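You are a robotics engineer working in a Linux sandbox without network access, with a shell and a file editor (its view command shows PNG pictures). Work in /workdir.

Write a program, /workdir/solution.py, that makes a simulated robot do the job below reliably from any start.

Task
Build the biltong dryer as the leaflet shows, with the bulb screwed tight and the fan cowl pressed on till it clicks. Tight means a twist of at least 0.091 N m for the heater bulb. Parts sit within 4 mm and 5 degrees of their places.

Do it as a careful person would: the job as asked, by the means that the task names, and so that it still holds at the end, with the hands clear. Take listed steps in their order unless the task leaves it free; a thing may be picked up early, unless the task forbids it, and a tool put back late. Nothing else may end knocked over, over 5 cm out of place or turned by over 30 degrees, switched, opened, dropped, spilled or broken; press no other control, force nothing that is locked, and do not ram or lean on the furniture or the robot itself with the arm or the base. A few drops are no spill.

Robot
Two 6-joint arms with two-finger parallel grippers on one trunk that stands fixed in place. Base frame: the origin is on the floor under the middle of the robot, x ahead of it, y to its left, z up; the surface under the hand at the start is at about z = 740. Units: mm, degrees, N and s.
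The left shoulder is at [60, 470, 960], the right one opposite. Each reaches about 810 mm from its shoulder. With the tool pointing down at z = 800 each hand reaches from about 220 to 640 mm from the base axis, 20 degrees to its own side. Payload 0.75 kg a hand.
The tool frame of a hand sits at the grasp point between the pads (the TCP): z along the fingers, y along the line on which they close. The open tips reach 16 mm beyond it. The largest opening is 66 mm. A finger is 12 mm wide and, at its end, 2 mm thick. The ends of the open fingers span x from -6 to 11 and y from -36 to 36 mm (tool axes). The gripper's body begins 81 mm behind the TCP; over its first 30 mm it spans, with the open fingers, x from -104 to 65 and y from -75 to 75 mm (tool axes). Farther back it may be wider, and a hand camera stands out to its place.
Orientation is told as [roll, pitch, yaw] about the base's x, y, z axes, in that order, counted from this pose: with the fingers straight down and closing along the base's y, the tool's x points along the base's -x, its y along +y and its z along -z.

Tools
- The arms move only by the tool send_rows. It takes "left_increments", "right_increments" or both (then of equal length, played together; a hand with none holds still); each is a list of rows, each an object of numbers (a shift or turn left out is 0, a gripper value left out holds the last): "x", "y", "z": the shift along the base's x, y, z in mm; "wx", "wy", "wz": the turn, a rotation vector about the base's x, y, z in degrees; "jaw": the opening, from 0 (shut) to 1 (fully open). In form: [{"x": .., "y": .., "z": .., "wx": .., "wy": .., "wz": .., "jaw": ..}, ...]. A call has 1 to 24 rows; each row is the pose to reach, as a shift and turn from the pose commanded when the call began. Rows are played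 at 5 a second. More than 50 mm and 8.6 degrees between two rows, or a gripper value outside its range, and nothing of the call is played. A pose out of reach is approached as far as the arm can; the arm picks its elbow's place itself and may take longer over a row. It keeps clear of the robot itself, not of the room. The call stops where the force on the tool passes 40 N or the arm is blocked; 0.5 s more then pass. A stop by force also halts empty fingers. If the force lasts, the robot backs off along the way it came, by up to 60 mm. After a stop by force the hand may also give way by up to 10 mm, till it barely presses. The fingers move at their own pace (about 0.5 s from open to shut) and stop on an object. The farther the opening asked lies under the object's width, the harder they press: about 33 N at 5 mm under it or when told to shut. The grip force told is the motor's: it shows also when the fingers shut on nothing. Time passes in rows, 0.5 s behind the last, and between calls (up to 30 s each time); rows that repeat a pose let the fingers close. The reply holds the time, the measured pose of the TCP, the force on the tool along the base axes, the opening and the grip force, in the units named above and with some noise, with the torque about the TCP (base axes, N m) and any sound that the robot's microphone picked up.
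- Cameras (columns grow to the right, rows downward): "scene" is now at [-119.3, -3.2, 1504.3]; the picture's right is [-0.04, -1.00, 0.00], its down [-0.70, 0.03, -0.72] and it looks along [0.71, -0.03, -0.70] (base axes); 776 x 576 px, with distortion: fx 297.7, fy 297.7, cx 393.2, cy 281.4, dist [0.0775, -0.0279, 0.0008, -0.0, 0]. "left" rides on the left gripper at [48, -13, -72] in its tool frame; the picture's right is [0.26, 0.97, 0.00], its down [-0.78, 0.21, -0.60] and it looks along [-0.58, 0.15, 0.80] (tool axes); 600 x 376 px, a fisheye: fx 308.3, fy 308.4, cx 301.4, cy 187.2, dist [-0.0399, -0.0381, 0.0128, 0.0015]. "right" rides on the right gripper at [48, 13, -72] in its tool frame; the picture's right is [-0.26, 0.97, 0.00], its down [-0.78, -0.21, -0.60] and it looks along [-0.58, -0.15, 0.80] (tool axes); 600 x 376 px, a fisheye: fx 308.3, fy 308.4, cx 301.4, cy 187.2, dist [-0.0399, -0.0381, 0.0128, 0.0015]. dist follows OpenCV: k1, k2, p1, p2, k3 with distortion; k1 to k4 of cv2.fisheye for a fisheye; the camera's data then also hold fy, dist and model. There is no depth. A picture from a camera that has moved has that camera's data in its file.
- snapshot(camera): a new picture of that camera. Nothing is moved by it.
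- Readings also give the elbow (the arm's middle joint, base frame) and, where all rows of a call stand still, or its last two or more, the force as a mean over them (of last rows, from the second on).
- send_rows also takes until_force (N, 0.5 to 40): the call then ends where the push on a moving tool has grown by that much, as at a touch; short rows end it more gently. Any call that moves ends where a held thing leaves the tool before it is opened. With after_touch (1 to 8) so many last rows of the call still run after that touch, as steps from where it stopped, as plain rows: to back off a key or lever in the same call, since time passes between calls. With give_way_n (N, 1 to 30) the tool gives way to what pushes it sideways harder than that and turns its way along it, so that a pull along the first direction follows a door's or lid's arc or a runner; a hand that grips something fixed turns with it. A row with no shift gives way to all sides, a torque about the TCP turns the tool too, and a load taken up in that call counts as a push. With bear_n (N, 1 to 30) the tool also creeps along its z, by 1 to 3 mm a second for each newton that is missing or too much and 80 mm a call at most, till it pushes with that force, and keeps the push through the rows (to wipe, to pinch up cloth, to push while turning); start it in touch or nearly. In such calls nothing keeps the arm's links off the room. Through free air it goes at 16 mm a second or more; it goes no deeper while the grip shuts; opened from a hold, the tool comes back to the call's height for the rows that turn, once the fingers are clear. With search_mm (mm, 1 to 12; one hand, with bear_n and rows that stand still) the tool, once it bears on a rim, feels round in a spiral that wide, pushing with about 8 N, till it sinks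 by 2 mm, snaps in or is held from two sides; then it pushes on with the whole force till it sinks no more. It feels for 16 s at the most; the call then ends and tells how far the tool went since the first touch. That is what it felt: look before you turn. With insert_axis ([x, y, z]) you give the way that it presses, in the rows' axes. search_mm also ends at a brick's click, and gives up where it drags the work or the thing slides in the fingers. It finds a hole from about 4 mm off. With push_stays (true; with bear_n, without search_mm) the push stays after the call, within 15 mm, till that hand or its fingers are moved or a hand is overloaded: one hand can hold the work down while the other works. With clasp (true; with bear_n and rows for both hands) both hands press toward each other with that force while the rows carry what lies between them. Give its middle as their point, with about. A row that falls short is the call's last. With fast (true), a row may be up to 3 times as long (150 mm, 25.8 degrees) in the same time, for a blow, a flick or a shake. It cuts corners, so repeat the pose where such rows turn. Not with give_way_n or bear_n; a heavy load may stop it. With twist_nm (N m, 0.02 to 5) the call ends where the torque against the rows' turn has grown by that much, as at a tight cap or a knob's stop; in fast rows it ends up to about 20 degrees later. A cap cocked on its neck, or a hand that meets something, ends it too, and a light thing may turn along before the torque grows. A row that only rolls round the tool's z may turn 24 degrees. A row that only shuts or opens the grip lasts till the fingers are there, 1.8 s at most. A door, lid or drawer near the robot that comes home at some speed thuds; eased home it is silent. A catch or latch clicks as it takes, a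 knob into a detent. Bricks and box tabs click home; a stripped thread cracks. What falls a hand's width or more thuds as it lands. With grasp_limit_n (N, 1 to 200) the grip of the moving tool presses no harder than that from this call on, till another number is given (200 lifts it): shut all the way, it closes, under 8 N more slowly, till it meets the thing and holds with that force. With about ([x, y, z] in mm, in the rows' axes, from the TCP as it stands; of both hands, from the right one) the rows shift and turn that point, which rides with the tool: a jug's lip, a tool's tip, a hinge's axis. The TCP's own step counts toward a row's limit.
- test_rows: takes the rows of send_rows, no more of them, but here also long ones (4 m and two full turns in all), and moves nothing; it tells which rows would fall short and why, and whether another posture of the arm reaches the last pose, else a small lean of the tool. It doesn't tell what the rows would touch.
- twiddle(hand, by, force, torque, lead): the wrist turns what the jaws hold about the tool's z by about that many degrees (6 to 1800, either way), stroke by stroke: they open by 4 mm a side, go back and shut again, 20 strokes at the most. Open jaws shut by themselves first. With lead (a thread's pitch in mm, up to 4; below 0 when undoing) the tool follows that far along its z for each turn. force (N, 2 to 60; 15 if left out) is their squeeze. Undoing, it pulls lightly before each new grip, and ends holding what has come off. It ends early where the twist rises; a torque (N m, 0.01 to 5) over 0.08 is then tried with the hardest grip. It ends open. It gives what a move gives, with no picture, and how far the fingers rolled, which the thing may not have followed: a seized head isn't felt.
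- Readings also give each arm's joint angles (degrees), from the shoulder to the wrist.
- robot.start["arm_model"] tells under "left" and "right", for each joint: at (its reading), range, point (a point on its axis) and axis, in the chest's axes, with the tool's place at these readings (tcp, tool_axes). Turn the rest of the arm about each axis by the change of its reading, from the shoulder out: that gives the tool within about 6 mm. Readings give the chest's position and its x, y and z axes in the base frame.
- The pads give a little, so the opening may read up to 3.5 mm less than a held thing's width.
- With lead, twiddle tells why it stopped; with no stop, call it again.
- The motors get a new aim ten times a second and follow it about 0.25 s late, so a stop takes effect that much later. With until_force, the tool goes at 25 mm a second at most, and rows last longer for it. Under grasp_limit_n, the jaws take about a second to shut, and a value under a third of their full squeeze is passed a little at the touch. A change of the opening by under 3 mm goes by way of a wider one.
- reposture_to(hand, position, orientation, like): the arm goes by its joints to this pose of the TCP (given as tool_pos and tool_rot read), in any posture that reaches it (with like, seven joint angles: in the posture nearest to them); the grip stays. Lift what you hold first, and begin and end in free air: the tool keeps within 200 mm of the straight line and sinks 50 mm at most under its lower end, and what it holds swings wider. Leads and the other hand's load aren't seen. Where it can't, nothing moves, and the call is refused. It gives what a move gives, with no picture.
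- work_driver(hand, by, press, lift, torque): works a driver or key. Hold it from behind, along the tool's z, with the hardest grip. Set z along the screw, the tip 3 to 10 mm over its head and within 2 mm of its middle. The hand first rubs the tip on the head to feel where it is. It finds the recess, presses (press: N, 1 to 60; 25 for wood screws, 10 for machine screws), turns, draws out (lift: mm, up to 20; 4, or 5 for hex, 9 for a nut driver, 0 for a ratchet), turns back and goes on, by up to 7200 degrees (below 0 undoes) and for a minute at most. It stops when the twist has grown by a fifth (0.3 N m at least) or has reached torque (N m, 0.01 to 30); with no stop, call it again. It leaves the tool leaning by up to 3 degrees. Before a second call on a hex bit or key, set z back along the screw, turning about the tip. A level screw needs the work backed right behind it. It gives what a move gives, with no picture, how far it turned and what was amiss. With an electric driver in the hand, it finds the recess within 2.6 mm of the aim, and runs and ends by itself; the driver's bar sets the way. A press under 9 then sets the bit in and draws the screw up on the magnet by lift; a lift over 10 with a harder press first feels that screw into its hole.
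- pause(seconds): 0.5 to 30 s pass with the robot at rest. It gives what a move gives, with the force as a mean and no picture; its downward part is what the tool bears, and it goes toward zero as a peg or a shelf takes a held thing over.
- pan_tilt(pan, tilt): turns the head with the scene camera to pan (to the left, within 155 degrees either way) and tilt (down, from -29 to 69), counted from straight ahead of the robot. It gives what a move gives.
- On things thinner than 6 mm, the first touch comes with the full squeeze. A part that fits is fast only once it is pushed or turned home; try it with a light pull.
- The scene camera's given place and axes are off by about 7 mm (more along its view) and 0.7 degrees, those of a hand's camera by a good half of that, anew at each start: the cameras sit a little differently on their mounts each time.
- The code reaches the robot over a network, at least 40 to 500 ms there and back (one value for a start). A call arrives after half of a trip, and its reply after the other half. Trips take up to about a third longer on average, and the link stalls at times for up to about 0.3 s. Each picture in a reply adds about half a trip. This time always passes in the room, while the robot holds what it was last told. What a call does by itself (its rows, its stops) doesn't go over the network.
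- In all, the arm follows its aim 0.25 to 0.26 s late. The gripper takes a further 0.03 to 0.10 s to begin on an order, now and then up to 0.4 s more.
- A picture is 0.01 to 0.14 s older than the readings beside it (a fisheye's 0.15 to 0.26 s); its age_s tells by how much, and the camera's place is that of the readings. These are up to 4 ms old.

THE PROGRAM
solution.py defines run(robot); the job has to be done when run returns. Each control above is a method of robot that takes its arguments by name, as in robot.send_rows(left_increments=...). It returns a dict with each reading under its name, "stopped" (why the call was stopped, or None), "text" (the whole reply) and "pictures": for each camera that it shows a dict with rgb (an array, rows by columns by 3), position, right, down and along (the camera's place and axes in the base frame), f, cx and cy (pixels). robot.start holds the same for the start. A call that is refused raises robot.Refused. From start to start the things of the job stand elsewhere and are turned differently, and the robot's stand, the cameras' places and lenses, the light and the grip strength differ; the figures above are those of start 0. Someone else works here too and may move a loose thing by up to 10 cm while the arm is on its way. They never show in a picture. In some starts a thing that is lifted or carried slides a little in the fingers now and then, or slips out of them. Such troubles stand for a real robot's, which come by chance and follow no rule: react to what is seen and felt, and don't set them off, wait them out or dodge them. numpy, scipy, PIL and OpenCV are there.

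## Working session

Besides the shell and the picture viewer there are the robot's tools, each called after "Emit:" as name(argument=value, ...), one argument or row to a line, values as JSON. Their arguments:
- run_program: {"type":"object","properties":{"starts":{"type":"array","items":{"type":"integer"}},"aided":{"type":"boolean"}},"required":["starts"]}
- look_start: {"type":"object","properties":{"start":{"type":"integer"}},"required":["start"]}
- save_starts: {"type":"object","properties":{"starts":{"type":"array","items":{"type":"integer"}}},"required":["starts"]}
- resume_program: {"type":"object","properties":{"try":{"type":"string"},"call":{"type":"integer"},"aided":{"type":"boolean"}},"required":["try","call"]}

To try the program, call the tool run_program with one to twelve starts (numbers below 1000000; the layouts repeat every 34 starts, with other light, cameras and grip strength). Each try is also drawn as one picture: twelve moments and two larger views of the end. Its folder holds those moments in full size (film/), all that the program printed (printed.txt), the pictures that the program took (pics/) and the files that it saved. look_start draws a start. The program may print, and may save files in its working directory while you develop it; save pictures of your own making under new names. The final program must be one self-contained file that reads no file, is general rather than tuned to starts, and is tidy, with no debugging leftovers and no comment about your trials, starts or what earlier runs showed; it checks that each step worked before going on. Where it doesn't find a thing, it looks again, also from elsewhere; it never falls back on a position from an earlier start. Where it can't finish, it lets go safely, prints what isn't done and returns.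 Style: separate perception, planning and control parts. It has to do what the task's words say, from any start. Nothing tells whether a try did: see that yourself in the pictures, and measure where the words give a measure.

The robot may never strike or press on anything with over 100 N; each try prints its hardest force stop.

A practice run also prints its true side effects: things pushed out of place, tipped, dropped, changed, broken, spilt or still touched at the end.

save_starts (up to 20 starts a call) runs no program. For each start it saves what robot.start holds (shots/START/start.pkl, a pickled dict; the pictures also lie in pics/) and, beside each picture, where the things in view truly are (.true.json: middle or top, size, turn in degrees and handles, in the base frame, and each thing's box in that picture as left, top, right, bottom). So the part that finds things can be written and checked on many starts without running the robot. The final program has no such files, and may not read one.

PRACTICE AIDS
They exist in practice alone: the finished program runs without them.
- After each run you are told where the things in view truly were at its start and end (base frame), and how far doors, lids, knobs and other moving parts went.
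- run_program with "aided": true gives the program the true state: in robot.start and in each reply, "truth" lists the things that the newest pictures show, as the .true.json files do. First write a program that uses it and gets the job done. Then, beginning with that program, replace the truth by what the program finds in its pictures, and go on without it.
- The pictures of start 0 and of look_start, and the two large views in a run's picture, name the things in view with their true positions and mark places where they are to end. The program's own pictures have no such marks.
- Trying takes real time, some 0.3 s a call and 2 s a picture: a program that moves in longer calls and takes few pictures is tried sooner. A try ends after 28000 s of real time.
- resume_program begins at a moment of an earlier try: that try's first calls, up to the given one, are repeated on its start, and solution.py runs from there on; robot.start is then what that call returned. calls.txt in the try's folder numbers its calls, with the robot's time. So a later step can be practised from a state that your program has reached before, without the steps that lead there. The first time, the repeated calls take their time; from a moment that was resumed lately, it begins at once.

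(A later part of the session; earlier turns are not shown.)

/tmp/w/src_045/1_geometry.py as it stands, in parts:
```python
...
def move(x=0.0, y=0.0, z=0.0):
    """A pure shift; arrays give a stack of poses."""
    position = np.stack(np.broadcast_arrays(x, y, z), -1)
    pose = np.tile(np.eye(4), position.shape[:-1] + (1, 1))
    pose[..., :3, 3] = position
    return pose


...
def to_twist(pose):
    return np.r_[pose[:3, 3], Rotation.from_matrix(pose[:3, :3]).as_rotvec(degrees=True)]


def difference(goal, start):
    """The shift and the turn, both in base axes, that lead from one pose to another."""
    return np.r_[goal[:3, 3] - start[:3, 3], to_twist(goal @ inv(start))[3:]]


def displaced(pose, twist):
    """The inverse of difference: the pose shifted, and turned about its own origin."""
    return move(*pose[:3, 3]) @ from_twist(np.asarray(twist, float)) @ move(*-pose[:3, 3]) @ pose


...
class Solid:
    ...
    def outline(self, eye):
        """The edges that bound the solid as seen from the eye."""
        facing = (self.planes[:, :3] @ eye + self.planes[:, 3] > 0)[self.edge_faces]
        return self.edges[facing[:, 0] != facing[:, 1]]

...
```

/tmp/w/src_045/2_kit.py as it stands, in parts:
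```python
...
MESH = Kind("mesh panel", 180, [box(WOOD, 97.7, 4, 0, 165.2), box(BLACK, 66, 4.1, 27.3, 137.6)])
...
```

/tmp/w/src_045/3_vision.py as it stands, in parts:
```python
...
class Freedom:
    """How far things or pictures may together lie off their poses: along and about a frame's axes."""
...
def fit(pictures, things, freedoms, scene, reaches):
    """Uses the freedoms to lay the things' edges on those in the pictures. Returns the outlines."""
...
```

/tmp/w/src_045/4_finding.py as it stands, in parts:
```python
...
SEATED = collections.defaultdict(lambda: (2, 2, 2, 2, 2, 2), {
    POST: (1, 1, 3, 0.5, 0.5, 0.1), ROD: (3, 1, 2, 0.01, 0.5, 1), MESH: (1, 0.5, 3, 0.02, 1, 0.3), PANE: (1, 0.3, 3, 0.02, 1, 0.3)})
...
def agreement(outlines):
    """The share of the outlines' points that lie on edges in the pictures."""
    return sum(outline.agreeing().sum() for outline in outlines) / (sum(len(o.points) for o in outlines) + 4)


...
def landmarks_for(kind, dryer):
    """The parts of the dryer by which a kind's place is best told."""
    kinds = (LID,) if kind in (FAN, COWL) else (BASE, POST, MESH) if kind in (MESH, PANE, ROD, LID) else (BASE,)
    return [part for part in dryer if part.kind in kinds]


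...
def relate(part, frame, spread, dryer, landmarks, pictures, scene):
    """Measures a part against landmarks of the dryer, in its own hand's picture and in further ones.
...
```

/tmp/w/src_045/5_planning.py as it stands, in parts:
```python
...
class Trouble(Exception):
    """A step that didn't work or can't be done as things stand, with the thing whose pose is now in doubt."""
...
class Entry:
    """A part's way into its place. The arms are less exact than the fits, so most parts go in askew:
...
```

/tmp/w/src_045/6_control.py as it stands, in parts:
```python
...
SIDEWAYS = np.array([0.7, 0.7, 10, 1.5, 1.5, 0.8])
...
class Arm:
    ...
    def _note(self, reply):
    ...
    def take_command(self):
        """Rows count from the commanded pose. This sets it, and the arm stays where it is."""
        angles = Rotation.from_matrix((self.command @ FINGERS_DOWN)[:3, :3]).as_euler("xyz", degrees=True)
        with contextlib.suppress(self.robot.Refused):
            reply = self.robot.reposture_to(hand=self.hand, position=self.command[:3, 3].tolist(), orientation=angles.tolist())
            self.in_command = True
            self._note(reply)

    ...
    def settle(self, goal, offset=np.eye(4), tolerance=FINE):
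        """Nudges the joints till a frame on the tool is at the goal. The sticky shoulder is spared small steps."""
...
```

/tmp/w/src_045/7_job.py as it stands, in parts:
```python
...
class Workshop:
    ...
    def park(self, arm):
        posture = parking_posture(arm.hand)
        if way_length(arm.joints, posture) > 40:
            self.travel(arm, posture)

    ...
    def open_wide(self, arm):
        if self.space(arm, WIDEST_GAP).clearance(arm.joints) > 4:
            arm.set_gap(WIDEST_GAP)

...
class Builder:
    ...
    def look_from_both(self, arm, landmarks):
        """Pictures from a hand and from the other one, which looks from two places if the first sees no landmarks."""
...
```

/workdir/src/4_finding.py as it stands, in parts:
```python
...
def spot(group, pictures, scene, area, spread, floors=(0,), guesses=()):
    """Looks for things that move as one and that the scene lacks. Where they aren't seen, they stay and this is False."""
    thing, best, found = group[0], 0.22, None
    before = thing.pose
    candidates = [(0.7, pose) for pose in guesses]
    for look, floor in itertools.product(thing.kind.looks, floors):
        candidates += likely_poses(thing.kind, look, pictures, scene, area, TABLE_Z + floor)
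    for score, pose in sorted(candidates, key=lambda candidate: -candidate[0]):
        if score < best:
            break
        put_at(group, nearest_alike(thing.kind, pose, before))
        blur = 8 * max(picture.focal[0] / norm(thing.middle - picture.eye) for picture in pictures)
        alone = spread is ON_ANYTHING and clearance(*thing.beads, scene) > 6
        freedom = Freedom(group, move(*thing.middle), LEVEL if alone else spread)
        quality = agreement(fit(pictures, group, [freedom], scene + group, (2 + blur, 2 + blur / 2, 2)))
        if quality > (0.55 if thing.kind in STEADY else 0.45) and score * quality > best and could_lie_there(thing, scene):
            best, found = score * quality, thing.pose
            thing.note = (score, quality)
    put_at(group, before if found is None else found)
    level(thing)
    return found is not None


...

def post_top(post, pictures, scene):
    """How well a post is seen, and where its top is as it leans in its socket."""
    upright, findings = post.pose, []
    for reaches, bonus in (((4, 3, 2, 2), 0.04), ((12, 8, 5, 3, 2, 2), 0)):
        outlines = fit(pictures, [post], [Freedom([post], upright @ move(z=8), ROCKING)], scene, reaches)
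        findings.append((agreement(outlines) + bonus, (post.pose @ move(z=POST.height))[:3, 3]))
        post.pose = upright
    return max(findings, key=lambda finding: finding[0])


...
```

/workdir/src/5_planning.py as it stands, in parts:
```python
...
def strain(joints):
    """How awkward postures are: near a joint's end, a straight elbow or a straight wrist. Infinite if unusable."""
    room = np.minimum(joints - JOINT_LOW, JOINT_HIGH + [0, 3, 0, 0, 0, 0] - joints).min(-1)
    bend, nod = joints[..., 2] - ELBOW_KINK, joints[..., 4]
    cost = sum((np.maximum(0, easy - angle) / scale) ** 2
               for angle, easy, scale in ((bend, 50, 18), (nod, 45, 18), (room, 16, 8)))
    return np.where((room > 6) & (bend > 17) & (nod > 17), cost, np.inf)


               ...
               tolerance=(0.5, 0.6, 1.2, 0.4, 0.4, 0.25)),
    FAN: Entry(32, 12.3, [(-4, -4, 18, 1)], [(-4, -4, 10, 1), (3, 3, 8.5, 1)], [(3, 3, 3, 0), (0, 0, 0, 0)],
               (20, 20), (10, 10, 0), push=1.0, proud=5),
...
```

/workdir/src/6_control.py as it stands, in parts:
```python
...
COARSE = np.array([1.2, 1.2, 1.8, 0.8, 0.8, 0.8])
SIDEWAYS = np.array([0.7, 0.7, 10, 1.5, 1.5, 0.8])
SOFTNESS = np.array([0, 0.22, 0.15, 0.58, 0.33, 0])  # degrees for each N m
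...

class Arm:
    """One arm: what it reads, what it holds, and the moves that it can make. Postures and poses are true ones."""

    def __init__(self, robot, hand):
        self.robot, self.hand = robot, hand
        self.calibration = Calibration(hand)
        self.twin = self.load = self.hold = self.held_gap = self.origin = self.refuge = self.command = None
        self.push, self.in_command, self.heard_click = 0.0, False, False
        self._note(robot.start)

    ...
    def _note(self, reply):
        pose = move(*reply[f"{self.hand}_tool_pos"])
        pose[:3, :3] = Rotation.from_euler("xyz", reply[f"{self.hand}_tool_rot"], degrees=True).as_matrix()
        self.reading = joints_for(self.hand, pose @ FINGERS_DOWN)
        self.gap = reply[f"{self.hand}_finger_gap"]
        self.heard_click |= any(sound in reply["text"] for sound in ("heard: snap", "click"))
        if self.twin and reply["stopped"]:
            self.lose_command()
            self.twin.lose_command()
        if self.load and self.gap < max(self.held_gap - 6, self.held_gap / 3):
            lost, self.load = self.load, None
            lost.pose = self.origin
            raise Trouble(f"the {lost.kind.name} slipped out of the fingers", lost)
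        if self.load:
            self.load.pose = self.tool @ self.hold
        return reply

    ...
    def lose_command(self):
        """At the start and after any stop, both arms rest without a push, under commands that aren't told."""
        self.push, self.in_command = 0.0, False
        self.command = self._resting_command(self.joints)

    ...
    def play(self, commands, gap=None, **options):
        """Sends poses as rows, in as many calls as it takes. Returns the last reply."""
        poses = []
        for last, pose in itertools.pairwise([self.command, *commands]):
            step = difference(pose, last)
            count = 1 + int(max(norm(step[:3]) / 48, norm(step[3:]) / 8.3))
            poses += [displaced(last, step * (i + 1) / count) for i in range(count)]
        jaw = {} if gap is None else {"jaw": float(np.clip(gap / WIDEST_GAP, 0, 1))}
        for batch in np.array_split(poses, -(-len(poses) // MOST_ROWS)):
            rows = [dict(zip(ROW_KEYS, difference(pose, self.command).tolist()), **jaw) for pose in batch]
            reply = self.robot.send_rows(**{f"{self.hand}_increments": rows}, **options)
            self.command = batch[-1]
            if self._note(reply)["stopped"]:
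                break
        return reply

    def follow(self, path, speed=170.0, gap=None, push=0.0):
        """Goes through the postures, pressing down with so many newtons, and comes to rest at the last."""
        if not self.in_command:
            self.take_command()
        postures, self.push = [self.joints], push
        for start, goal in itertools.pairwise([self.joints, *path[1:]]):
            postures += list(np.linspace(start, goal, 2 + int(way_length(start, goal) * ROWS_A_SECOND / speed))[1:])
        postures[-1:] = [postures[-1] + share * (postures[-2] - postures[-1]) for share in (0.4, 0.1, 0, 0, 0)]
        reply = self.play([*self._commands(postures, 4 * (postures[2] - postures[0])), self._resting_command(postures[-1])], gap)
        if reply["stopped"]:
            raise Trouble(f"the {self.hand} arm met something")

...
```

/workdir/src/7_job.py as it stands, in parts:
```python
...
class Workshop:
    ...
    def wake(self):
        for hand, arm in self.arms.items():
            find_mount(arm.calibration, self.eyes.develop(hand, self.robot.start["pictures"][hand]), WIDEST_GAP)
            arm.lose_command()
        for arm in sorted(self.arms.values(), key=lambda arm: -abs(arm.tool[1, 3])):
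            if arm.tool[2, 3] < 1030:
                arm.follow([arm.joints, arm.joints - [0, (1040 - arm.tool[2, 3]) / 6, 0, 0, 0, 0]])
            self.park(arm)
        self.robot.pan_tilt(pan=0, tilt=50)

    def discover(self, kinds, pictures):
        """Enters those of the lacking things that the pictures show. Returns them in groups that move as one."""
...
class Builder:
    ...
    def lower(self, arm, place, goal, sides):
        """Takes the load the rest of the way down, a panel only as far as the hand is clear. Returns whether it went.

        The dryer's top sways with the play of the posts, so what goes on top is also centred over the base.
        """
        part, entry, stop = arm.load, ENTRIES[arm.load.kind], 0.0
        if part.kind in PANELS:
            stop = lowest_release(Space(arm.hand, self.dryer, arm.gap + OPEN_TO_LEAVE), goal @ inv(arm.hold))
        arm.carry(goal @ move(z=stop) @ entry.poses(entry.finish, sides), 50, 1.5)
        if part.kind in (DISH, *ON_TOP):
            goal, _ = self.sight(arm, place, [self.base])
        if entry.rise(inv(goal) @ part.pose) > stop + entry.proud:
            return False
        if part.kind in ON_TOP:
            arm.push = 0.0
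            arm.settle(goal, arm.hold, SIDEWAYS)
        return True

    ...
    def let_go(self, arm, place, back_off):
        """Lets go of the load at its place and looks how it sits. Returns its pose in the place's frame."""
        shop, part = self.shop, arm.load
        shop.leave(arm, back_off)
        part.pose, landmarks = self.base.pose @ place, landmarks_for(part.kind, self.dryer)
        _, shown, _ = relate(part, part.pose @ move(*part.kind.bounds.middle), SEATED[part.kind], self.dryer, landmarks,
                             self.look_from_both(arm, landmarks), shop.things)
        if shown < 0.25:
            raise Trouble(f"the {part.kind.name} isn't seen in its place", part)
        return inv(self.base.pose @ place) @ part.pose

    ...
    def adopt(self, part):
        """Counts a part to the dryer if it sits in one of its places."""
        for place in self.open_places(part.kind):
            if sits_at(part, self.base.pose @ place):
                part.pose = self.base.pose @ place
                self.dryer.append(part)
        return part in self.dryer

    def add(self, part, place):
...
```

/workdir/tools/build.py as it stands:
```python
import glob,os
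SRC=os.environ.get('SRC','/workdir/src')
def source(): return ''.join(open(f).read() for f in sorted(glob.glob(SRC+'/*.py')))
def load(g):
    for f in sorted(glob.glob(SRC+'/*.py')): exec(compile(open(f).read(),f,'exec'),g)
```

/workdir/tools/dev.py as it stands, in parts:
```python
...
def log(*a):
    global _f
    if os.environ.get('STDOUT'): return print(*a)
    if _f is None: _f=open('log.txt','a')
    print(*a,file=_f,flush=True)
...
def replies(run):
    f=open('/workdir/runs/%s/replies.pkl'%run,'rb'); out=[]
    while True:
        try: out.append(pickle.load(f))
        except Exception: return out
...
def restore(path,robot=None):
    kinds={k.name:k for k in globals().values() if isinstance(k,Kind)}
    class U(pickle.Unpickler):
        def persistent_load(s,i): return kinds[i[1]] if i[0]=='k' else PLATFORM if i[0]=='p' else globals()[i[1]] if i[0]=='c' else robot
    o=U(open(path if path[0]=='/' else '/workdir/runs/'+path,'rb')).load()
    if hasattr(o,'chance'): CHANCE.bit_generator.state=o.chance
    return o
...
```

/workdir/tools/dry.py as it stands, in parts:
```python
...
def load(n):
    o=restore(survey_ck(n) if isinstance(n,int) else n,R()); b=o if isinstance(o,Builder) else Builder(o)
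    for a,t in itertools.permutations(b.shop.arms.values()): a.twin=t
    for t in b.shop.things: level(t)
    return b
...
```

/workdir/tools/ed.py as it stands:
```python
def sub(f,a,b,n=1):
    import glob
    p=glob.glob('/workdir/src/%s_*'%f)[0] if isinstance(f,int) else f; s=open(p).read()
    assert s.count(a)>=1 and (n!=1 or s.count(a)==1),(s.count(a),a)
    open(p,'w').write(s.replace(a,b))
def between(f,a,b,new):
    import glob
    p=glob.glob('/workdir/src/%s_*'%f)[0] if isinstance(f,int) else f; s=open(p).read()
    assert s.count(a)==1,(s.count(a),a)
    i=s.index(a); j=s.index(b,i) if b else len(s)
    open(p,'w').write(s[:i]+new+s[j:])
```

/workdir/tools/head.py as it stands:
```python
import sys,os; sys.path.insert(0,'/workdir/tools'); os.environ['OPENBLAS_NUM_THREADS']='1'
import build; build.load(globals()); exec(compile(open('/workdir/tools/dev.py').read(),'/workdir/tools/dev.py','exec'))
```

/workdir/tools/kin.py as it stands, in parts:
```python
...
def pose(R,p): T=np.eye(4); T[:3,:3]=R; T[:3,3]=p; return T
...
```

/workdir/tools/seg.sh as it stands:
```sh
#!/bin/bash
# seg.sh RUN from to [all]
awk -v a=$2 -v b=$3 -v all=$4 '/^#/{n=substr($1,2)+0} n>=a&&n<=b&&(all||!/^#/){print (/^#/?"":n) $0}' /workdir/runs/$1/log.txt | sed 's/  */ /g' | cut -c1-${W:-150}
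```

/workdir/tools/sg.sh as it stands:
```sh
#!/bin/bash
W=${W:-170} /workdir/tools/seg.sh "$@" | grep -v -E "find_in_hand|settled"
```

```bash
cd /tmp/w/t1; cat > a.py <<'EOF'
exec(open('/workdir/tools/head.py').read())
import glob
def relate2(part, frame, spread, dryer, landmarks, pictures, scene):
    hand, own = Freedom([pictures[0]], frame, (1.5, 1.5, 1.5, 0.2, 0.2, 0.2)), Freedom([part], frame, spread)
    freedoms = [hand, Freedom(dryer+[part], dryer[0].pose, (2, 2, 0.02, 0.01, 0.01, 1))]
    freedoms += [Freedom([picture], picture.pose, (1.5, 1.5, 1.5, 0.25, 0.25, 0.25)) for picture in pictures[1:]]
    fit(pictures, landmarks, freedoms, scene, (14, 8, 5))
    outlines = fit(pictures, [part] + landmarks, freedoms+[own], scene, (4, 3, 2, 2))
    return 0,agreement([outline for outline in outlines if outline.thing is part]),0
for f in sorted(glob.glob('/tmp/w/d/*/*let_go*'))[int(sys.argv[1])::2]:
    out=[]
    for fn in (relate,relate2):
        a=restore(f); part,dryer=a[0],a[3]; place=inv(dryer[0].pose)@part.pose
        _,q,_=fn(*a); m=move(*part.kind.bounds.middle)
        out+=['%.2f'%q,to_twist(inv(dryer[0].pose@place@m)@part.pose@m).round(1)[[0,1,2,4]]]
    print(f[18:26],part.kind.name[:4],*out)
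EOF
(STDOUT=1 python a.py 0 > o0 & STDOUT=1 python a.py 1 > o1; wait); cat o0 o1 | sort -k2,2 -k1,1 | tr -s ' '
```

```text
114/0595 mesh 0.73 [ 0.9 0.5 0.5 -0.1] 0.72 [ 0.8 0.5 0.5 -0.1]
114/0626 mesh 0.84 [ 0.3 -0.4 0.1 0.2] 0.84 [ 0.3 -0.6 0. 0.1]
58/0566_ mesh 0.72 [ 0.6 0.8 -0.2 0.1] 0.72 [ 0.6 0.6 -0.2 0.1]
58/0594_ mesh 0.69 [ 0.3 -0.5 0.4 -0. ] 0.68 [ 0.3 -0.3 0.3 0.1]
59/0401_ mesh 0.85 [0.5 0.2 0.2 0.7] 0.84 [0.6 0.2 0.5 0.5]
59/0434_ mesh 0.71 [-0.6 0.6 0.5 0.1] 0.73 [-0.9 0.2 0.1 0.2]
60/0550_ mesh 0.87 [0.4 0.4 0.3 0.1] 0.87 [0.4 0.6 0.3 0.1]
60/0580_ mesh 0.63 [-0.3 0. 0.6 0. ] 0.63 [-0.3 -0.1 0.5 -0. ]
64/0534_ mesh 0.89 [-0.2 0.1 0.2 0.8] 0.88 [-0.4 0.1 0.1 0.9]
64/0565_ mesh 0.83 [-0.1 0.1 0.6 -0.2] 0.88 [-0.2 -0.1 0.1 -0.1]
65/0547_ mesh 0.91 [-0.1 0.1 -0.2 0.2] 0.89 [-0.1 0.1 -0.1 0.1]
65/0579_ mesh 0.73 [-0. -0.4 0.4 0. ] 0.73 [ 0. -0.4 0.4 0.1]
66/0490_ mesh 0.65 [-0.4 0.2 0.7 0.1] 0.67 [-0.7 0. 0.6 0. ]
66/0523_ mesh 0.65 [ 0.4 0.3 0.4 -0.1] 0.63 [ 0.8 0.4 0.4 -0.1]
67/0441_ mesh 0.82 [-0.3 0.6 0.4 0.5] 0.84 [-0.2 0.7 0.1 0.3]
67/0490_ mesh 0.76 [ 0.1 -0.1 0.4 0.2] 0.77 [-0.2 -0.4 0.3 0. ]
76/0588_ mesh 0.77 [ 1. -0.5 0.3 0.3] 0.75 [ 1.1 -0.5 0.3 0.3]
76/0629_ mesh 0.80 [-0.9 -0.2 -1.6 0.3] 0.82 [-0.1 -0.2 -1.2 0.4]
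79/0662_ mesh 0.62 [ 0.3 0.9 1. -0.1] 0.67 [ 0.7 -0.3 0.4 0.1]
79/0691_ mesh 0.73 [ 0.2 -0.1 -0.3 -0.1] 0.72 [ 0.2 -0.1 0. 0. ]
85/0447_ mesh 0.89 [ 0.7 0.2 0. -0.1] 0.89 [ 0.4 0.1 -0.1 -0.1]
85/0480_ mesh 0.79 [0.3 0.1 0.2 0.2] 0.76 [0.3 0.1 0.2 0.2]
97/0500_ mesh 0.84 [0.2 0.1 0.2 0.1] 0.83 [ 0.2 -0. 0.2 0.2]
97/0533_ mesh 0.69 [-0.6 0.5 0.2 0.1] 0.70 [-0.4 0.7 0.2 0.1]
114/0654 notc 0.30 [ 0.2 -0.8 0.2 -0. ] 0.29 [ 0.1 -0.2 0.4 -0. ]
114/0682 notc 0.41 [-0.9 -0.3 0.1 0.1] 0.40 [-0.5 -0.4 -0.1 -0. ]
58/0624_ notc 0.35 [-0.9 0.3 0.7 -0.2] 0.34 [-0.7 0.1 0.6 -0.3]
58/0651_ notc 0.42 [ 0.6 -0.3 -0. -0.3] 0.42 [ 0.3 -0.2 0.1 -0.1]
59/0463_ notc 0.63 [-0.4 0.1 0. -0.2] 0.64 [-0.5 -0. -0.2 -0.1]
59/0496_ notc 0.61 [-0.4 -0.1 0.4 0.1] 0.64 [-0.3 0.4 0.5 0. ]
60/0614_ notc 0.76 [ 0.1 0.5 -0.1 0.3] 0.73 [ 0.1 0.3 -0.2 0.4]
60/0648_ notc 0.73 [-0.3 0.1 0.1 0.1] 0.68 [-0.1 0.1 0.2 0.1]
64/0598_ notc 0.27 [ 1.3 -0.6 5.5 -0.5] 0.42 [-0.7 0.3 -0.7 -0.4]
64/0658_ notc 0.74 [-0.7 -0.1 0.7 0.4] 0.78 [ 0. -0.1 0.3 0.1]
65/0610_ notc 0.47 [ 0.4 -0.2 0.6 -0.2] 0.52 [ 0.1 -0. 0.4 -0.1]
65/0639_ notc 0.38 [-0.9 0.1 1.2 -0.8] 0.40 [-0.4 0.2 0.7 -0.8]
66/0552_ notc 0.57 [ 1.1 0.8 -0.4 -0.2] 0.59 [ 0.5 -0.4 0.3 0. ]
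66/0584_ notc 0.27 [-0.6 -0.6 0.6 -0.6] 0.40 [-0.1 0.3 0.2 -0.1]
67/0520_ notc 0.57 [-0.5 0.8 0.6 0.4] 0.60 [0.1 0.4 0.5 0.1]
67/0548_ notc 0.54 [-0.2 -0.2 0.7 -0. ] 0.53 [-0.1 -0.2 0.7 0.1]
76/0661_ notc 0.73 [-0. 0.4 0.1 0.3] 0.73 [0.1 0.2 0.5 0.1]
76/0692_ notc 0.71 [ 0.5 0. 0.9 -0.5] 0.74 [-0.5 -0. -0.1 0.1]
79/0726_ notc 0.61 [-0.4 0.3 -0.1 0. ] 0.64 [-0.2 0.2 -0.3 -0.1]
79/0756_ notc 0.63 [ 0.4 0.4 -0.2 -0.5] 0.60 [ 0. 0.1 -0.1 -0.2]
85/0510_ notc 0.58 [-0.6 0.2 0.4 -0.1] 0.55 [-0.3 0.2 0.3 -0.2]
85/0540_ notc 0.70 [ 0. 0.5 0.3 -0. ] 0.71 [ 0.3 0.4 0.3 -0.1]
97/0564_ notc 0.53 [ 0. 0.6 -0. 0.1] 0.52 [0.1 0.1 0.4 0. ]
97/0594_ notc 0.33 [ 1.7 -1.7 12.4 -0.2] 0.40 [ 0.4 -0.1 -0.6 0.2]
79/0793_ rod 0.98 [ 2. -0.7 2.1 -0.2] 0.96 [-0.7 -0.6 4.1 0.5]
```

```bash
cd /workdir; cat > /tmp/w/e2.py <<'EOF'
exec(open('/workdir/tools/ed.py').read())
sub(4,"""            thing.note = (score, quality)
""","")
sub(4,'''def post_top(post''','''def find_seated(part, place, dryer, pictures, scene):
    """Lays a part that was left at a place of the dryer on the pictures. Returns how well they show it.

    Faint edges can lead a wide search astray, so a narrow one is tried as well.
    """
    middle, spread = move(*part.kind.bounds.middle), SEATED[part.kind]
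    _, shown, _ = relate(part, part.pose @ middle, spread, dryer, landmarks_for(part.kind, dryer), pictures, scene)
    found, part.pose = part.pose, dryer[0].pose @ place
    shown_near = agreement(fit(pictures, [part], [Freedom([part], part.pose @ middle, spread)], scene, (4, 3, 2, 2)))
    if shown_near < shown + 0.02:
        part.pose = found
    return max(shown, shown_near)


def post_top(post''')
sub(7,"""        part.pose, landmarks = self.base.pose @ place, landmarks_for(part.kind, self.dryer)
        _, shown, _ = relate(part, part.pose @ move(*part.kind.bounds.middle), SEATED[part.kind], self.dryer, landmarks,
                             self.look_from_both(arm, landmarks), shop.things)
        if shown < 0.25:
""","""        part.pose = self.base.pose @ place
        pictures = self.look_from_both(arm, landmarks_for(part.kind, self.dryer))
        if find_seated(part, place, self.dryer, pictures, shop.things) < 0.25:
""")
# centring only sideways
sub(7,"""            arm.settle(goal, arm.hold, SIDEWAYS)""","""            arm.settle(displaced(part.pose, difference(goal, part.pose) * [1, 1, 0, 0, 0, 1]), arm.hold, SIDEWAYS)""")
sub(6,"SIDEWAYS = np.array([0.7, 0.7, 10, 1.5, 1.5, 0.8])","SIDEWAYS = np.array([0.7, 0.7, 4, 1.5, 1.5, 0.8])")
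sub(5,"""Entry(32, 12.3, [(-4, -4, 18, 1)], [(-4, -4, 10, 1), (3, 3, 8.5, 1)],""","""Entry(32, 12.3, [(-4, -4, 18, 1), (-4, -4, 9.5, 1)], [(3, 3, 8.5, 1)],""")
sub(5,"""((bend, 50, 18), (nod, 45, 18), (room, 16, 8))""","""((bend, 50, 18), (bend, 32, 5), (nod, 45, 18), (room, 16, 8))""")
EOF
python /tmp/w/e2.py; cd /tmp/w/t1;  cat > a.py <<'EOF'
exec(open('/workdir/tools/head.py').read())
import glob
for f in sorted(glob.glob('/tmp/w/d/*/*let_go*')):
    a=restore(f); part,dryer=a[0],a[3]; place=inv(dryer[0].pose)@part.pose
    if part.kind is MESH: continue
    q=find_seated(part,place,dryer,a[5],a[6]); m=move(*part.kind.bounds.middle)
    if q<.5: print(f[18:26],part.kind.name[:4],'%.2f'%q,to_twist(inv(dryer[0].pose@place@m)@part.pose@m).round(1)[[0,1,2,4]])
EOF
STDOUT=1 python a.py; cd /workdir;  W=150 tools/sg.sh 045_start79 985 1045 | grep -v relate; W=150 tools/sg.sh 045_start114 183 232;  W=150 tools/sg.sh 045_start79 400 450
```

```text
114/0654 notc 0.30 [ 0.2 -0.8  0.2 -0. ]
114/0682 notc 0.41 [-0.9 -0.3  0.1  0.1]
58/0624_ notc 0.36 [-0.9  0.3  0.7 -0.2]
58/0651_ notc 0.42 [ 0.6 -0.3 -0.  -0.3]
64/0598_ notc 0.37 [ 0.1  0.3 -0.   0.3]
65/0610_ notc 0.50 [ 0.1 -0.   0.5 -0.1]
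65/0639_ notc 0.40 [-0.9  0.1  1.2 -0.8]
66/0584_ notc 0.38 [-0.2  0.4  0.5 -0.2]
97/0594_ notc 0.38 [-0.  -0.3 -0.8  0.1]
990 LETGO [-0.2 -0.6 0.4 -0.3 0. -0.3]
990CHECK lid [-0.2 -0.5 0.4 -0.3 0. -0.3]
990CHECKPOINT 990 lid
990TAKE fan [ 405.2 -235.4 750.9] yaw -27.6 lean 0.5 [0.65 0.84] right tilt 52 roll 0
995 refine fan:0.74(150) (-2.1 1.1 1.3 -0.6 0.5 1)
1007 SIGHT [-1.4 0.4 32.9 0.1 0.8 -0.2]
1011 SIGHT [-3.4 4.6 24.8 11.2 10.2 -0.3]
1012 CARRIED [ 2.7 -3.3 20.1 9.7 10.3 -0.1] dq [-0.1 -0.4 0. -0.1 -0.1 -0. ]
1014 SIGHT [ 2.5 -3.1 19.9 10.2 10.4 -0.4]
1017 SIGHT [ 3.3 -2.9 18.6 11.6 9.9 -0.2]
1020 SIGHT [ 2.9 -3.4 18. 9.6 10. -0.3]
1023 SIGHT [ 4. -4.5 30.5 7.3 9.8 0.1]
1026 SIGHT [ 3.3 -3.8 24.1 -10.9 -9.8 -0.2]
1027 CARRIED [ -1.1 3.7 11. -9.4 -10.5 0.1] dq [ 0.2 0.2 0.1 -0.4 0.2 0.4]
1029 SIGHT [ 0.6 0.2 10.3 -11.8 -10.7 0.2]
1030 CARRIED [ 0.5 0.6 2.4 0. 0.2 -0.1] dq [ 0.1 -0.4 0.3 -0.3 -0.1 0.2]
1035 SIGHT [-3.1 1.4 2.8 0.3 0.1 -0.6]
1040INSERTED [ 2.1 1.6 3. 0.2 0.1 -0.2]
186 refine post:0.58(103) (1.1 0.4 -0.2 0.1 -0.2 0.1)
191TROUBLE the post slipped out of the fingers
203REFOUND post stand [ 568.3 -327.3 756. ] yaw 87.4 lean 0.1 [0.7 0.62]
211TROUBLE the left hand has no place to look from
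211TROUBLE the left hand has no place to look from
211TROUBLE the left hand has no place to look from
211TROUBLE the left hand has no place to look from
217REFOUND post [ 529.5 -113. 760.3] yaw 8.5 lean 89.5 [0.62 0.47]
217CHECK post [ -82.9 -136.8 -81. -27.2 86.4 -7.9]
217TAKE bulb [ 656.8 -240. 765.8] yaw -0.2 lean 0.2 [0.66 0.91] right tilt 52 roll 0
220 refine bulb:0.83(80) (0.8 -0.3 0.6 0.1 -0.2 0)
229 relate bulb:0.59(128)/0.88(95) base:0.96(130)/0.95(165) (1.2 -0.5 -0.1 0 0 0.1) (-0.3 -0.3 -2 0 0.3 -0.1)
229 SIGHT [-1.6 2.7 37. -0. 0.1 0.2]
403 refine dish:0.65(140) (0.9 -1.6 0.4 0.7 0.2 0.2)
413 relate dish:0.44(104)/0.85(64) base:0.88(61)/0.84(123) (0.1 -1.3 2 0.1 0.1 -0.1) (-0.1 0.7 -6.8 0 -3.3 0.1)
413 relate dish:0.46(102)/0.83(62) base:0.86(62)/0.84(124) (0.1 0 0.2 0.1 0 0) (0.1 0.1 -0.1 0.1 0.1 -0.1)
413 SIGHT [-1.5 -0. 28.6 -1.2 0.8 -0.2]
416 relate dish:0.45(109)/0.91(54) base:0.91(66)/0.87(133) (0.4 -1.5 2.3 0.2 0 -0.1) (-0.2 0.7 -3.8 0.1 -0.3 0.1)
416 SIGHT [ 2.8 -2.9 14.1 -5.4 -8. -0.2]
435 relate dish:0.45(87)/0.80(50) base:0.76(37)/0.86(137) (0.2 -1.4 2.6 0.1 0 -0.1) (0.2 0.4 -4 0.1 -0.5 -0.2)
435 relate dish:0.42(85)/0.83(49) base:0.76(41)/0.85(139) (0 0 0.1 0.1 0.1 0) (0 0.1 0 0.2 0.2 0)
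435 SIGHT [-1.2 0.5 2.3 -0.1 0.5 0.2]
435INSERTED [ 0.2 1.3 4.9 -0.2 0.3 0.1]
441 relate dish:0.65(121)/0.91(49) base:0.91(137)/0.89(144) (-1.2 -0.7 -2.1 0.2 0.2 0) (-0.1 1.2 3.3 -1.4 3.8 0.1)
441 relate dish:0.67(126)/0.89(49) base:0.90(135)/0.88(146) (0 0 -0.1 0 0.1 0) (0 0.3 0.4 0.6 0.8 -0.1)
441 LETGO [-1.9 0.4 1.6 -0.6 4.9 -0. ]
441CHECK dish [-1.1 0.5 1.5 -0.6 4.9 -0. ]
441TROUBLE the dish doesn't sit in its place
```

```bash
cd /workdir; cat > /tmp/w/e3.py <<'EOF'
exec(open('/workdir/tools/ed.py').read())
sub(6,'''class Arm:
    """One arm''','''def fell_short(reply):
    return bool(reply["stopped"]) or "out of reach" in reply["text"]


class Arm:
    """One arm''')
sub(6,"""if self.twin and reply["stopped"]:""","""if self.twin and fell_short(reply):""")
sub(6,"""At the start and after any stop, both arms""","""At the start and after a move that fell short, both arms""")
sub(6,"""            if self._note(reply)["stopped"]:""","""            if fell_short(self._note(reply)):""")
sub(6,"""        if reply["stopped"]:
            raise Trouble(f"the {self.hand} arm met something")""","""        if fell_short(reply):
            raise Trouble(f"the {self.hand} arm was stopped on its way")""")
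sub(7,"""                    self.park(arm)
                    self.open_wide(arm)
                    break""","""                    self.park(arm)
                    self.open_wide(arm)
                    arm.take_command()
                    break""")
EOF
python /tmp/w/e3.py; cat tools/final.py | head -30; python tools/final.py 045 2>&1 | cut -c1-200; grep -h "twist_nm" runs/045_start{58,64,85}/log.txt | cut -c1-260 | sed 's/cpu.*gap/gap/'
```

```text
# last true places of the parts relative to the base (aided runs)
import sys,pickle,glob,numpy as np
for d in sorted(glob.glob('/workdir/runs/%s*'%sys.argv[1])):
    f=open(d+'/replies.pkl','rb'); n=-1; last={}
    while True:
        try: name,kw,rep=pickle.load(f)
        except Exception: break
        n+=1
        if name!='snapshot': continue
        T=rep.get('truth') or []; b=[t for t in T if t['name']=='dryer base']
        if not b: continue
        b=b[0]; a=np.radians(b['yaw']%180); R=np.array([[np.cos(a),np.sin(a)],[-np.sin(a),np.cos(a)]])
        for t in T:
            p=R@(np.array(t['centre'][:2])-b['centre'][:2])
            if abs(p).max()<100 and ('hanging' in t['name'] or t['name'].endswith('bulb')) and t['centre'][2]<945: last[t['name'][-4:],round(p[0]/50)]=(n,p.round().astype(int).tolist(),int(t['centre'][2]),int((t['yaw']-b['yaw'])%180),t['tilt'])
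    print(d[-7:],n,*['%s@%d%s z%d y%d t%d'%(k[0],*v) for k,v in sorted(last.items())])
tart114 973  rod@970[-50, -1] z931 y90 t9  rod@970[1, -1] z931 y90 t153  rod@970[50, 0] z931 y90 t9
start58 993  rod@891[-50, -2] z931 y91 t9  rod@891[1, -2] z931 y91 t9  rod@891[51, -2] z931 y91 t9
start59 793  rod@786[-50, 1] z931 y90 t45  rod@786[0, 0] z931 y90 t9  rod@627[49, 0] z931 y90 t27
start60 903  rod@900[-49, 1] z931 y91 t117  rod@900[2, 0] z931 y90 t9  rod@900[51, 1] z931 y90 t27
start64 896  rod@887[-50, -1] z931 y90 t9  rod@887[0, 0] z931 y90 t9  rod@887[50, -2] z931 y90 t9
start65 885  rod@877[-50, 3] z931 y90 t9  rod@877[0, 2] z931 y90 t9  rod@877[50, 3] z931 y90 t9
start66 828  rod@826[-50, 0] z931 y90 t27  rod@826[0, 1] z931 y90 t9  rod@826[50, 1] z931 y90 t9
start67 846  rod@766[-50, -2] z931 y90 t9  rod@766[1, -1] z931 y90 t63  rod@766[51, 0] z931 y90 t27
start76 939  rod@936[-50, -1] z931 y89 t9  rod@936[0, 0] z931 y90 t9  rod@936[50, 1] z931 y90 t135
start79 1088  rod@1084[-49, 0] z931 y90 t9  rod@1084[1, -1] z931 y91 t9  rod@1084[50, 2] z931 y90 t9
start85 1562  rod@698[-51, -1] z931 y90 t7  rod@843[0, -1] z931 y89 t14  rod@698[51, -2] z931 y90 t9
start97 835  rod@828[-50, -1] z931 y90 t27  rod@828[1, 0] z931 y90 t9  rod@828[50, 0] z931 y90 t9
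#172 send l 23 gap 24.1 {'twist_nm': 0.14}  
#181 send l 23 gap 24.2 {'twist_nm': 0.14}  
#190 send l 23 gap 23.8 {'twist_nm': 0.14}  
#199 send l 23 gap 23.9 {'twist_nm': 0.14}  
#208 send l 23 gap 23.9 {'twist_nm': 0.14}  
#224 send l 23 gap 23.4 {'twist_nm': 0.14}  
#236 send l 23 gap 23.8 {'twist_nm': 0.14} stopped in row 4 (left hand): the torque grew by the amount asked; CM 
#247 send l 23 gap 23.9 {'twist_nm': 0.14} stopped in row 4 (left hand): the torque grew by the amount asked; CM 
#113 send l 23 gap 23.7 {'twist_nm': 0.14}  
#123 send l 23 gap 23.9 {'twist_nm': 0.14}  
#132 send l 23 gap 23.7 {'twist_nm': 0.14}  
#142 send l 23 gap 24.0 {'twist_nm': 0.14}  
#151 send l 23 gap 23.9 {'twist_nm': 0.14}  
#160 send l 23 gap 23.9 {'twist_nm': 0.14}  
#170 send l 23 gap 23.6 {'twist_nm': 0.14} stopped in row 5 (left hand): the torque grew by the amount asked; CM 
#181 send l 23 gap 23.8 {'twist_nm': 0.14} stopped in row 4 (left hand): the torque grew by the amount asked; CM 
#74 send l 23 gap 23.9 {'twist_nm': 0.14}  
#83 send l 23 gap 24.1 {'twist_nm': 0.14}  
#92 send l 23 gap 24.0 {'twist_nm': 0.14}  
#102 send l 23 gap 23.8 {'twist_nm': 0.14}  
#111 send l 23 gap 23.7 {'twist_nm': 0.14}  
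#121 send l 23 gap 23.8 {'twist_nm': 0.14} stopped in row 23 (left hand): the torque grew by the amount asked; CM 
#133 send l 23 gap 23.9 {'twist_nm': 0.14} stopped in row 4 (left hand): the torque grew by the amount asked; CM 
```

```bash
cd /workdir; cat > tools/rods.py <<'EOF'
# true sideways offsets of rods, post tops and lid over time
import sys,pickle,glob,re,numpy as np
for d in sorted(glob.glob('/workdir/runs/%s*'%sys.argv[1])):
    f=open(d+'/replies.pkl','rb'); n=-1; cur={}; print(d[-7:],end=' ')
    cks={int(a):b for a,b in re.findall(r'CHECKPOINT (\d+) (.*)',open(d+'/log.txt').read())}
    print('LETGO',re.findall(r'LETGO \[ *(\S+).*\nCHECK rod',open(d+'/log.txt').read()),end=' ')
    def show(tag): print('|',tag,*['%s%+d'%(k,v) for k,v in sorted(cur.items())],end=' ')
    while True:
        try: name,kw,rep=pickle.load(f)
        except Exception: break
        n+=1
        if name=='snapshot':
            T=rep.get('truth') or []; b=[t for t in T if t['name']=='dryer base']
            if b:
                b=b[0]; a=np.radians((b['yaw']+45)%180-45); R=np.array([[np.cos(a),np.sin(a)],[-np.sin(a),np.cos(a)]])
                for t in T:
                    p=R@(np.array(t['centre'][:2])-b['centre'][:2])
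                    if abs(p).max()<100 and 'hanging' in t['name'] and t['centre'][2]<935: cur['abc'[1+round(p[0]/50)]]=round(p[1])
                    if abs(p).max()<10 and 'lid' in t['name'] and t['centre'][2]<947: cur['L']=round(p[1])
        if cks.get(n) in('rod','lid'): show(cks[n])
    show('end'); print()
EOF
python tools/rods.py 045; python tools/rods.py 042; W=120 tools/sg.sh 045_start65 640 760 | grep -v "relate\|refine"
```

```text
tart114 LETGO ['0.7', '0.2', '0.5'] | rod c+0 | rod a+1 c+0 | rod a+1 b+0 c+0 | lid L+1 a-1 b-1 c+0 | end L+1 a-1 b-1 c+0 
start58 LETGO ['-0.7', '-0.6', '0.7'] | rod c+0 | rod a-1 c-1 | rod a-1 b-1 c-1 | lid L+1 a-2 b-2 c-2 | end L-1 a-2 b-2 c-2 
start59 LETGO ['-0.3', '0.6', '-0.4'] | rod b-1 | rod b-1 c+0 | rod a+0 b-1 c+0 | lid L-1 a+1 b+0 c+0 | end L-1 a+1 b+0 c+0 
start60 LETGO ['0.7', '-0.9', '0.4'] | rod a+0 | rod a+1 b+0 | rod a+0 b-1 c+0 | lid L-1 a+2 b+1 c+1 | end L+0 a+1 b+0 c+1 
start64 LETGO ['0.2', '1.5', '-1.2'] | rod a-1 | rod a-1 b+1 | rod a-1 b+1 c-2 | lid L+0 a-2 b+0 c-2 | end L-1 a-1 b+0 c-2 
start65 LETGO ['-0.1', '1.1', '0.9'] | rod c+1 | rod a+1 c+1 | rod a+1 b+1 c+1 | lid L-1 a+2 b+2 c+3 | end L-1 a+3 b+2 c+3 
start66 LETGO ['-0.2', '-1.3', '0.4'] | rod c+0 | rod a-1 c+0 | rod a-1 b-1 c+0 | lid L-1 a-1 b-1 c+0 | end L-1 a-1 b-1 c+0 
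start67 LETGO ['-1.', '0.2', '-1.5'] | rod b-1 | rod b-1 c+0 | rod a-1 b-1 c+0 | lid L+0 a-2 b-1 c+0 | end L+0 a-2 b-1 c+0 
start76 LETGO ['0.6', '-0.3', '-1.2'] | rod c+0 | rod b+0 c+1 | rod a-1 b+0 c+2 | lid L+0 a-2 b+0 c+1 | end L-1 a-1 b+0 c+1 
start79 LETGO ['-0.7', '0.4', '-1.3'] | rod a+0 | rod a+0 b+0 | rod a-1 b-1 c+2 | lid L+1 a+0 b-1 c+2 | end L+0 a+0 b-1 c+2 
start85 LETGO ['-0.3', '0.2', '0.'] | rod c-1 | rod a+0 c-1 | rod a+0 b+0 c-1 | lid L+0 a-1 b-1 c-2 | end L-1 a-1 b-1 c-2 
start97 LETGO ['0.', '0.2', '-0.5'] | rod c+1 | rod b+0 c+1 | rod a-1 b+0 c+1 | lid L+1 a-1 b-1 c+0 | end L+0 a-1 b+0 c+0 
start36 LETGO [] | rod c+0 | rod b+3 c+1 | rod a+2 b+4 c+3 | lid L+1 a+2 b+4 c+3 | end L+0 a+3 b+4 c+3 
start46 LETGO [] | rod a-1 | rod a-1 c+1 | lid L+0 a-1 c+0 | end L+1 a-1 c+0 
start47 LETGO [] | rod b-2 | rod b-2 c+0 | rod a-2 b-2 c+0 | lid L+0 a-2 b-2 c+0 | end L+0 a-3 b-3 c-1 
start48 LETGO [] | rod a-1 | rod a-1 b-2 | rod a-1 b-2 c-1 | lid L+1 a-3 b-3 c-3 | end L+0 a-3 b-3 c-3 
start49 LETGO [] | rod a-1 | rod a-1 c+0 | rod a-1 b+0 c+0 | lid L+1 a-1 b+0 c-1 | end L+1 a-1 b-1 c-1 
start50 LETGO [] | rod c+0 | rod a+0 c+0 | rod a+0 b-1 c+0 | lid L-2 a+0 b-1 c+0 | end L-1 a+1 b+0 c+1 
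start51 LETGO [] | rod c-1 | rod a-1 c-1 | rod a-1 b-1 c-2 | lid L+0 a-1 b+0 c-1 | end L-1 a-1 b-1 c-1 
start52 LETGO [] | rod b-1 | rod b-1 c-2 | rod a+1 b-1 c-1 | lid L+1 a+0 b-3 c-3 | end L+1 a+0 b-1 c-3 
start53 LETGO [] | rod b+0 | rod b-1 c-1 | rod a+1 b-1 c-1 | lid L-1 a+3 b+0 c+0 | end L-1 a+3 b+0 c+0 
start54 LETGO [] | rod a+0 | rod a+0 b+2 | rod a+0 b+2 c-1 | lid L+1 a+0 b+2 c+0 | end L+2 a+0 b+3 c+0 
start55 LETGO [] | rod c+0 | rod a+2 c+1 | rod a+2 b+0 c+1 | lid L+0 a+1 b-1 c+1 | end L-2 a+1 b-1 c+1 
start56 LETGO [] | rod a-1 | rod a-1 c+1 | rod a-1 b-2 c+1 | lid L-1 a-1 b-2 c+0 | end L-1 a-1 b-2 c+0 
655 SIGHT [ 3.4 -0.5 29.4 0.1 1. 0.3]
658 SIGHT [ 0.6 0.3 12. 0.3 -0.2 0.3]
659 CARRIED [-0.2 0.4 0.5 -0.1 0.3 0. ] dq [-0. -0.2 0.3 0.2 -0.3 -0.1]
663 SIGHT [-1.8 0.7 2.6 -0.2 0.1 0.4]
667INSERTED [ 0.2 0.3 2.6 -0.3 -0. 0.1]
673 LETGO [-0.1 -1. 2.3 0.1 0.1 -0.3]
673CHECK rod [-0.1 -1. 2.3 0.1 0.1 -0.3]
673CHECKPOINT 673 rod
673TAKE rod [ 531.1 -341.4 744.8] yaw -8.2 lean 0.1 [0.89 0.98] right tilt 22 roll 0
688 SIGHT [ 2.6 -0.1 27.2 -0.4 -0.2 -0. ]
691 SIGHT [ 0.9 0.5 14.5 0.1 -0.1 0.2]
692 CARRIED [-0.5 -0.9 2. 0. -0.2 0.1] dq [-0.2 -0.2 0. 0.2 0.1 -0.3]
697 SIGHT [-0.5 -1.2 3. 0.3 0.5 -0.1]
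700 SIGHT [-0.5 -1.6 29.6 -0.1 0.9 -0.3]
704 SIGHT [-0.6 0.4 15.1 0.1 0.2 0.3]
705 CARRIED [ 2. 0.6 2.5 0.1 -0.6 0.2] dq [-0. -0.1 -0.2 0.5 -0.2 -0.3]
710 SIGHT [ 2.2 -0.3 1.7 0.3 0.7 0.2]
711INSERTED [ 0.1 -0.3 4.8 0.4 0.9 0.1]
717 LETGO [ 1.1 -0.4 0.8 -0.2 0.2 0.4]
717CHECK rod [ 1.1 -0.4 0.8 -0.2 0.2 0.4]
717CHECKPOINT 717 rod
717TAKE rod [367.8 -98.3 761.1] yaw 79.5 lean 0.2 [0.66 0.96] right tilt 37 roll 0
733 SIGHT [-2.1 0.8 29.6 -0.3 -0.5 -0.2]
737 SIGHT [ 0.1 1.3 13.2 0.5 0. 0.2]
738 CARRIED [ 0.9 0.1 1. -0.1 -0.4 0. ] dq [ 0. -0.1 0.1 0.3 -0.3 -0.3]
743 SIGHT [ 0.7 -0.2 1.5 0.3 0.1 0.2]
743INSERTED [ 1.9 -0.5 5.1 0.3 0.1 0.2]
749 LETGO [ 0.9 -0.2 0.9 -0.3 0.1 0.4]
749CHECK rod [ 0.9 -0.1 0.9 -0.3 0.1 0.4]
749CHECKPOINT 749 rod
749TAKE lid [299.7 345.6 754. ] yaw 86.0 lean 0.0 [0.72 0.84] left tilt 14 roll 0
```

```bash
cd /workdir; cat > /tmp/w/t1/a.py <<'EOF'
import sys,pickle,glob,re,numpy as np
np.set_printoptions(precision=1,suppress=True)
for d in sorted(glob.glob('/workdir/runs/04[25]*')):
    L=open(d+'/log.txt').read()
    cks=[(int(a),b) for a,b in re.findall(r'CHECKPOINT (\d+) (.*)',L)]
    n1=[a for a,b in cks if b=='rod'][-1]; n2=[a for a,b in cks if b=='lid'][-1]
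    seg=L[L.index('CHECKPOINT %d rod'%n1):L.index('CHECKPOINT %d lid'%n2)]
    S=[np.array(s.split(),float) for s in re.findall(r'SIGHT \[(.*)\]',seg)]
    yaw=float(re.findall(r'BULBZ .* yaw (\S+)',L)[-1]); side=np.sign([S[1][4],-S[1][3]])
    f=open(d+'/replies.pkl','rb'); n=-1; cur={}; hist={}
    while True:
        try: name,kw,rep=pickle.load(f)
        except Exception: break
        n+=1
        if name=='snapshot':
            T=rep.get('truth') or []; b=[t for t in T if t['name']=='dryer base']
            if b:
                b=b[0]; a=np.radians(yaw+(b['yaw']-yaw+90)%180-90); R=np.array([[np.cos(a),np.sin(a)],[-np.sin(a),np.cos(a)]])
                for t in T:
                    p=R@(np.array(t['centre'][:2])-b['centre'][:2])*side
                    if abs(p).max()<100 and 'hanging' in t['name'] and t['centre'][2]<935: cur['r',round(p[0]/50)]=p[1]
                    if abs(p).max()<100 and 'pane' in t['name'] and 'notch' in t['name']: cur['p',np.sign(p[1])]=p[1]-55*np.sign(p[1])
                    if abs(p).max()<10 and 'lid' in t['name'] and t['centre'][2]<947: cur['L',0]=p[1]
        hist[n]=[np.mean([v for k,v in cur.items() if k[0]==c] or [0]) for c in 'rpL']
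    print(d[-3:],'lidsight %.1f'%(S[-1][1]*side[1]),'rod,pane,lid before',np.array(hist[n1][:2]),'after',np.array(hist[n2]),'end',np.array(hist[n]))
EOF
python /tmp/w/t1/a.py
```

```text
t36 lidsight -0.5 rod,pane,lid before [3.  0.5] after [3.  0.5 1. ] end [3.3 0.  0. ]
t46 lidsight -0.2 rod,pane,lid before [0.1 0.1] after [0.5 0.  0. ] end [ 0.5 -0.  -1.1]
t47 lidsight -0.1 rod,pane,lid before [1.3 0.4] after [ 1.3  0.5 -0.1] end [2.3 0.5 0. ]
t48 lidsight 0.3 rod,pane,lid before [ 1.3 -0.5] after [ 3.  -0.  -1.1] end [ 2.9 -0.1 -0.1]
t49 lidsight 0.8 rod,pane,lid before [ 0.3 -0.5] after [ 0.7 -0.5 -1. ] end [ 1.  -0.5 -1. ]
t50 lidsight -1.5 rod,pane,lid before [ 0.3 -0.1] after [ 0.3 -0.1  1.9] end [-0.7  0.5  1. ]
t51 lidsight 0.3 rod,pane,lid before [-1.3 -1. ] after [-0.7 -0.5  0. ] end [-1. -0. -1.]
t52 lidsight -0.1 rod,pane,lid before [-1.  0.] after [-3.  0.  1.] end [-1.1  0.   1. ]
t53 lidsight -0.1 rod,pane,lid before [-0.4  0.9] after [ 0.9  0.4 -1.1] end [ 0.9  0.4 -1. ]
t54 lidsight 0.4 rod,pane,lid before [ 0.3 -0. ] after [ 0.7 -0.   1. ] end [1.  0.5 2. ]
t55 lidsight 0.6 rod,pane,lid before [-1.  1.] after [-0.3  1.   0.1] end [-0.3  1.   2.1]
t56 lidsight -1.0 rod,pane,lid before [0.7 0. ] after [1. 0. 1.] end [1. 0. 1.]
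114 lidsight -0.0 rod,pane,lid before [-0.   0.5] after [ 0.7  0.5 -1. ] end [ 0.7  0.5 -1. ]
t58 lidsight -0.3 rod,pane,lid before [1.  0.6] after [ 2.1  0.1 -0.9] end [2.1 0.6 1.2]
t59 lidsight 0.7 rod,pane,lid before [-0.2  0.1] after [ 0.4  0.1 -1. ] end [ 0.4  0.  -0.7]
t60 lidsight -0.7 rod,pane,lid before [-0.4 -0. ] after [ 1.3  0.  -0.9] end [0.7 0.1 0.1]
t64 lidsight -0.5 rod,pane,lid before [0.6 0.4] after [ 1.3  0.4 -0.1] end [1.  0.  1.1]
t65 lidsight -1.9 rod,pane,lid before [1. 0.] after [ 2.3  0.  -1. ] end [ 2.7  0.  -1. ]
t66 lidsight 0.9 rod,pane,lid before [ 0.7 -0. ] after [ 0.7 -0.   1. ] end [ 0.7 -0.   1. ]
t67 lidsight 0.1 rod,pane,lid before [ 0.6 -0.1] after [1. 0. 0.] end [ 1.   0.  -0.1]
t76 lidsight 0.1 rod,pane,lid before [-0.3  0. ] after [0.3 0.  0. ] end [0. 0. 1.]
t79 lidsight -1.1 rod,pane,lid before [0.3 0. ] after [0.6 0.  0.9] end [0.6 0.  0. ]
t85 lidsight 0.3 rod,pane,lid before [0.3 0.5] after [ 1.3  0.  -0. ] end [1.3 0.  1. ]
t97 lidsight 0.2 rod,pane,lid before [ 0.  -0.5] after [ 0.7 -0.5 -1. ] end [0.4 0.  0.1]
```

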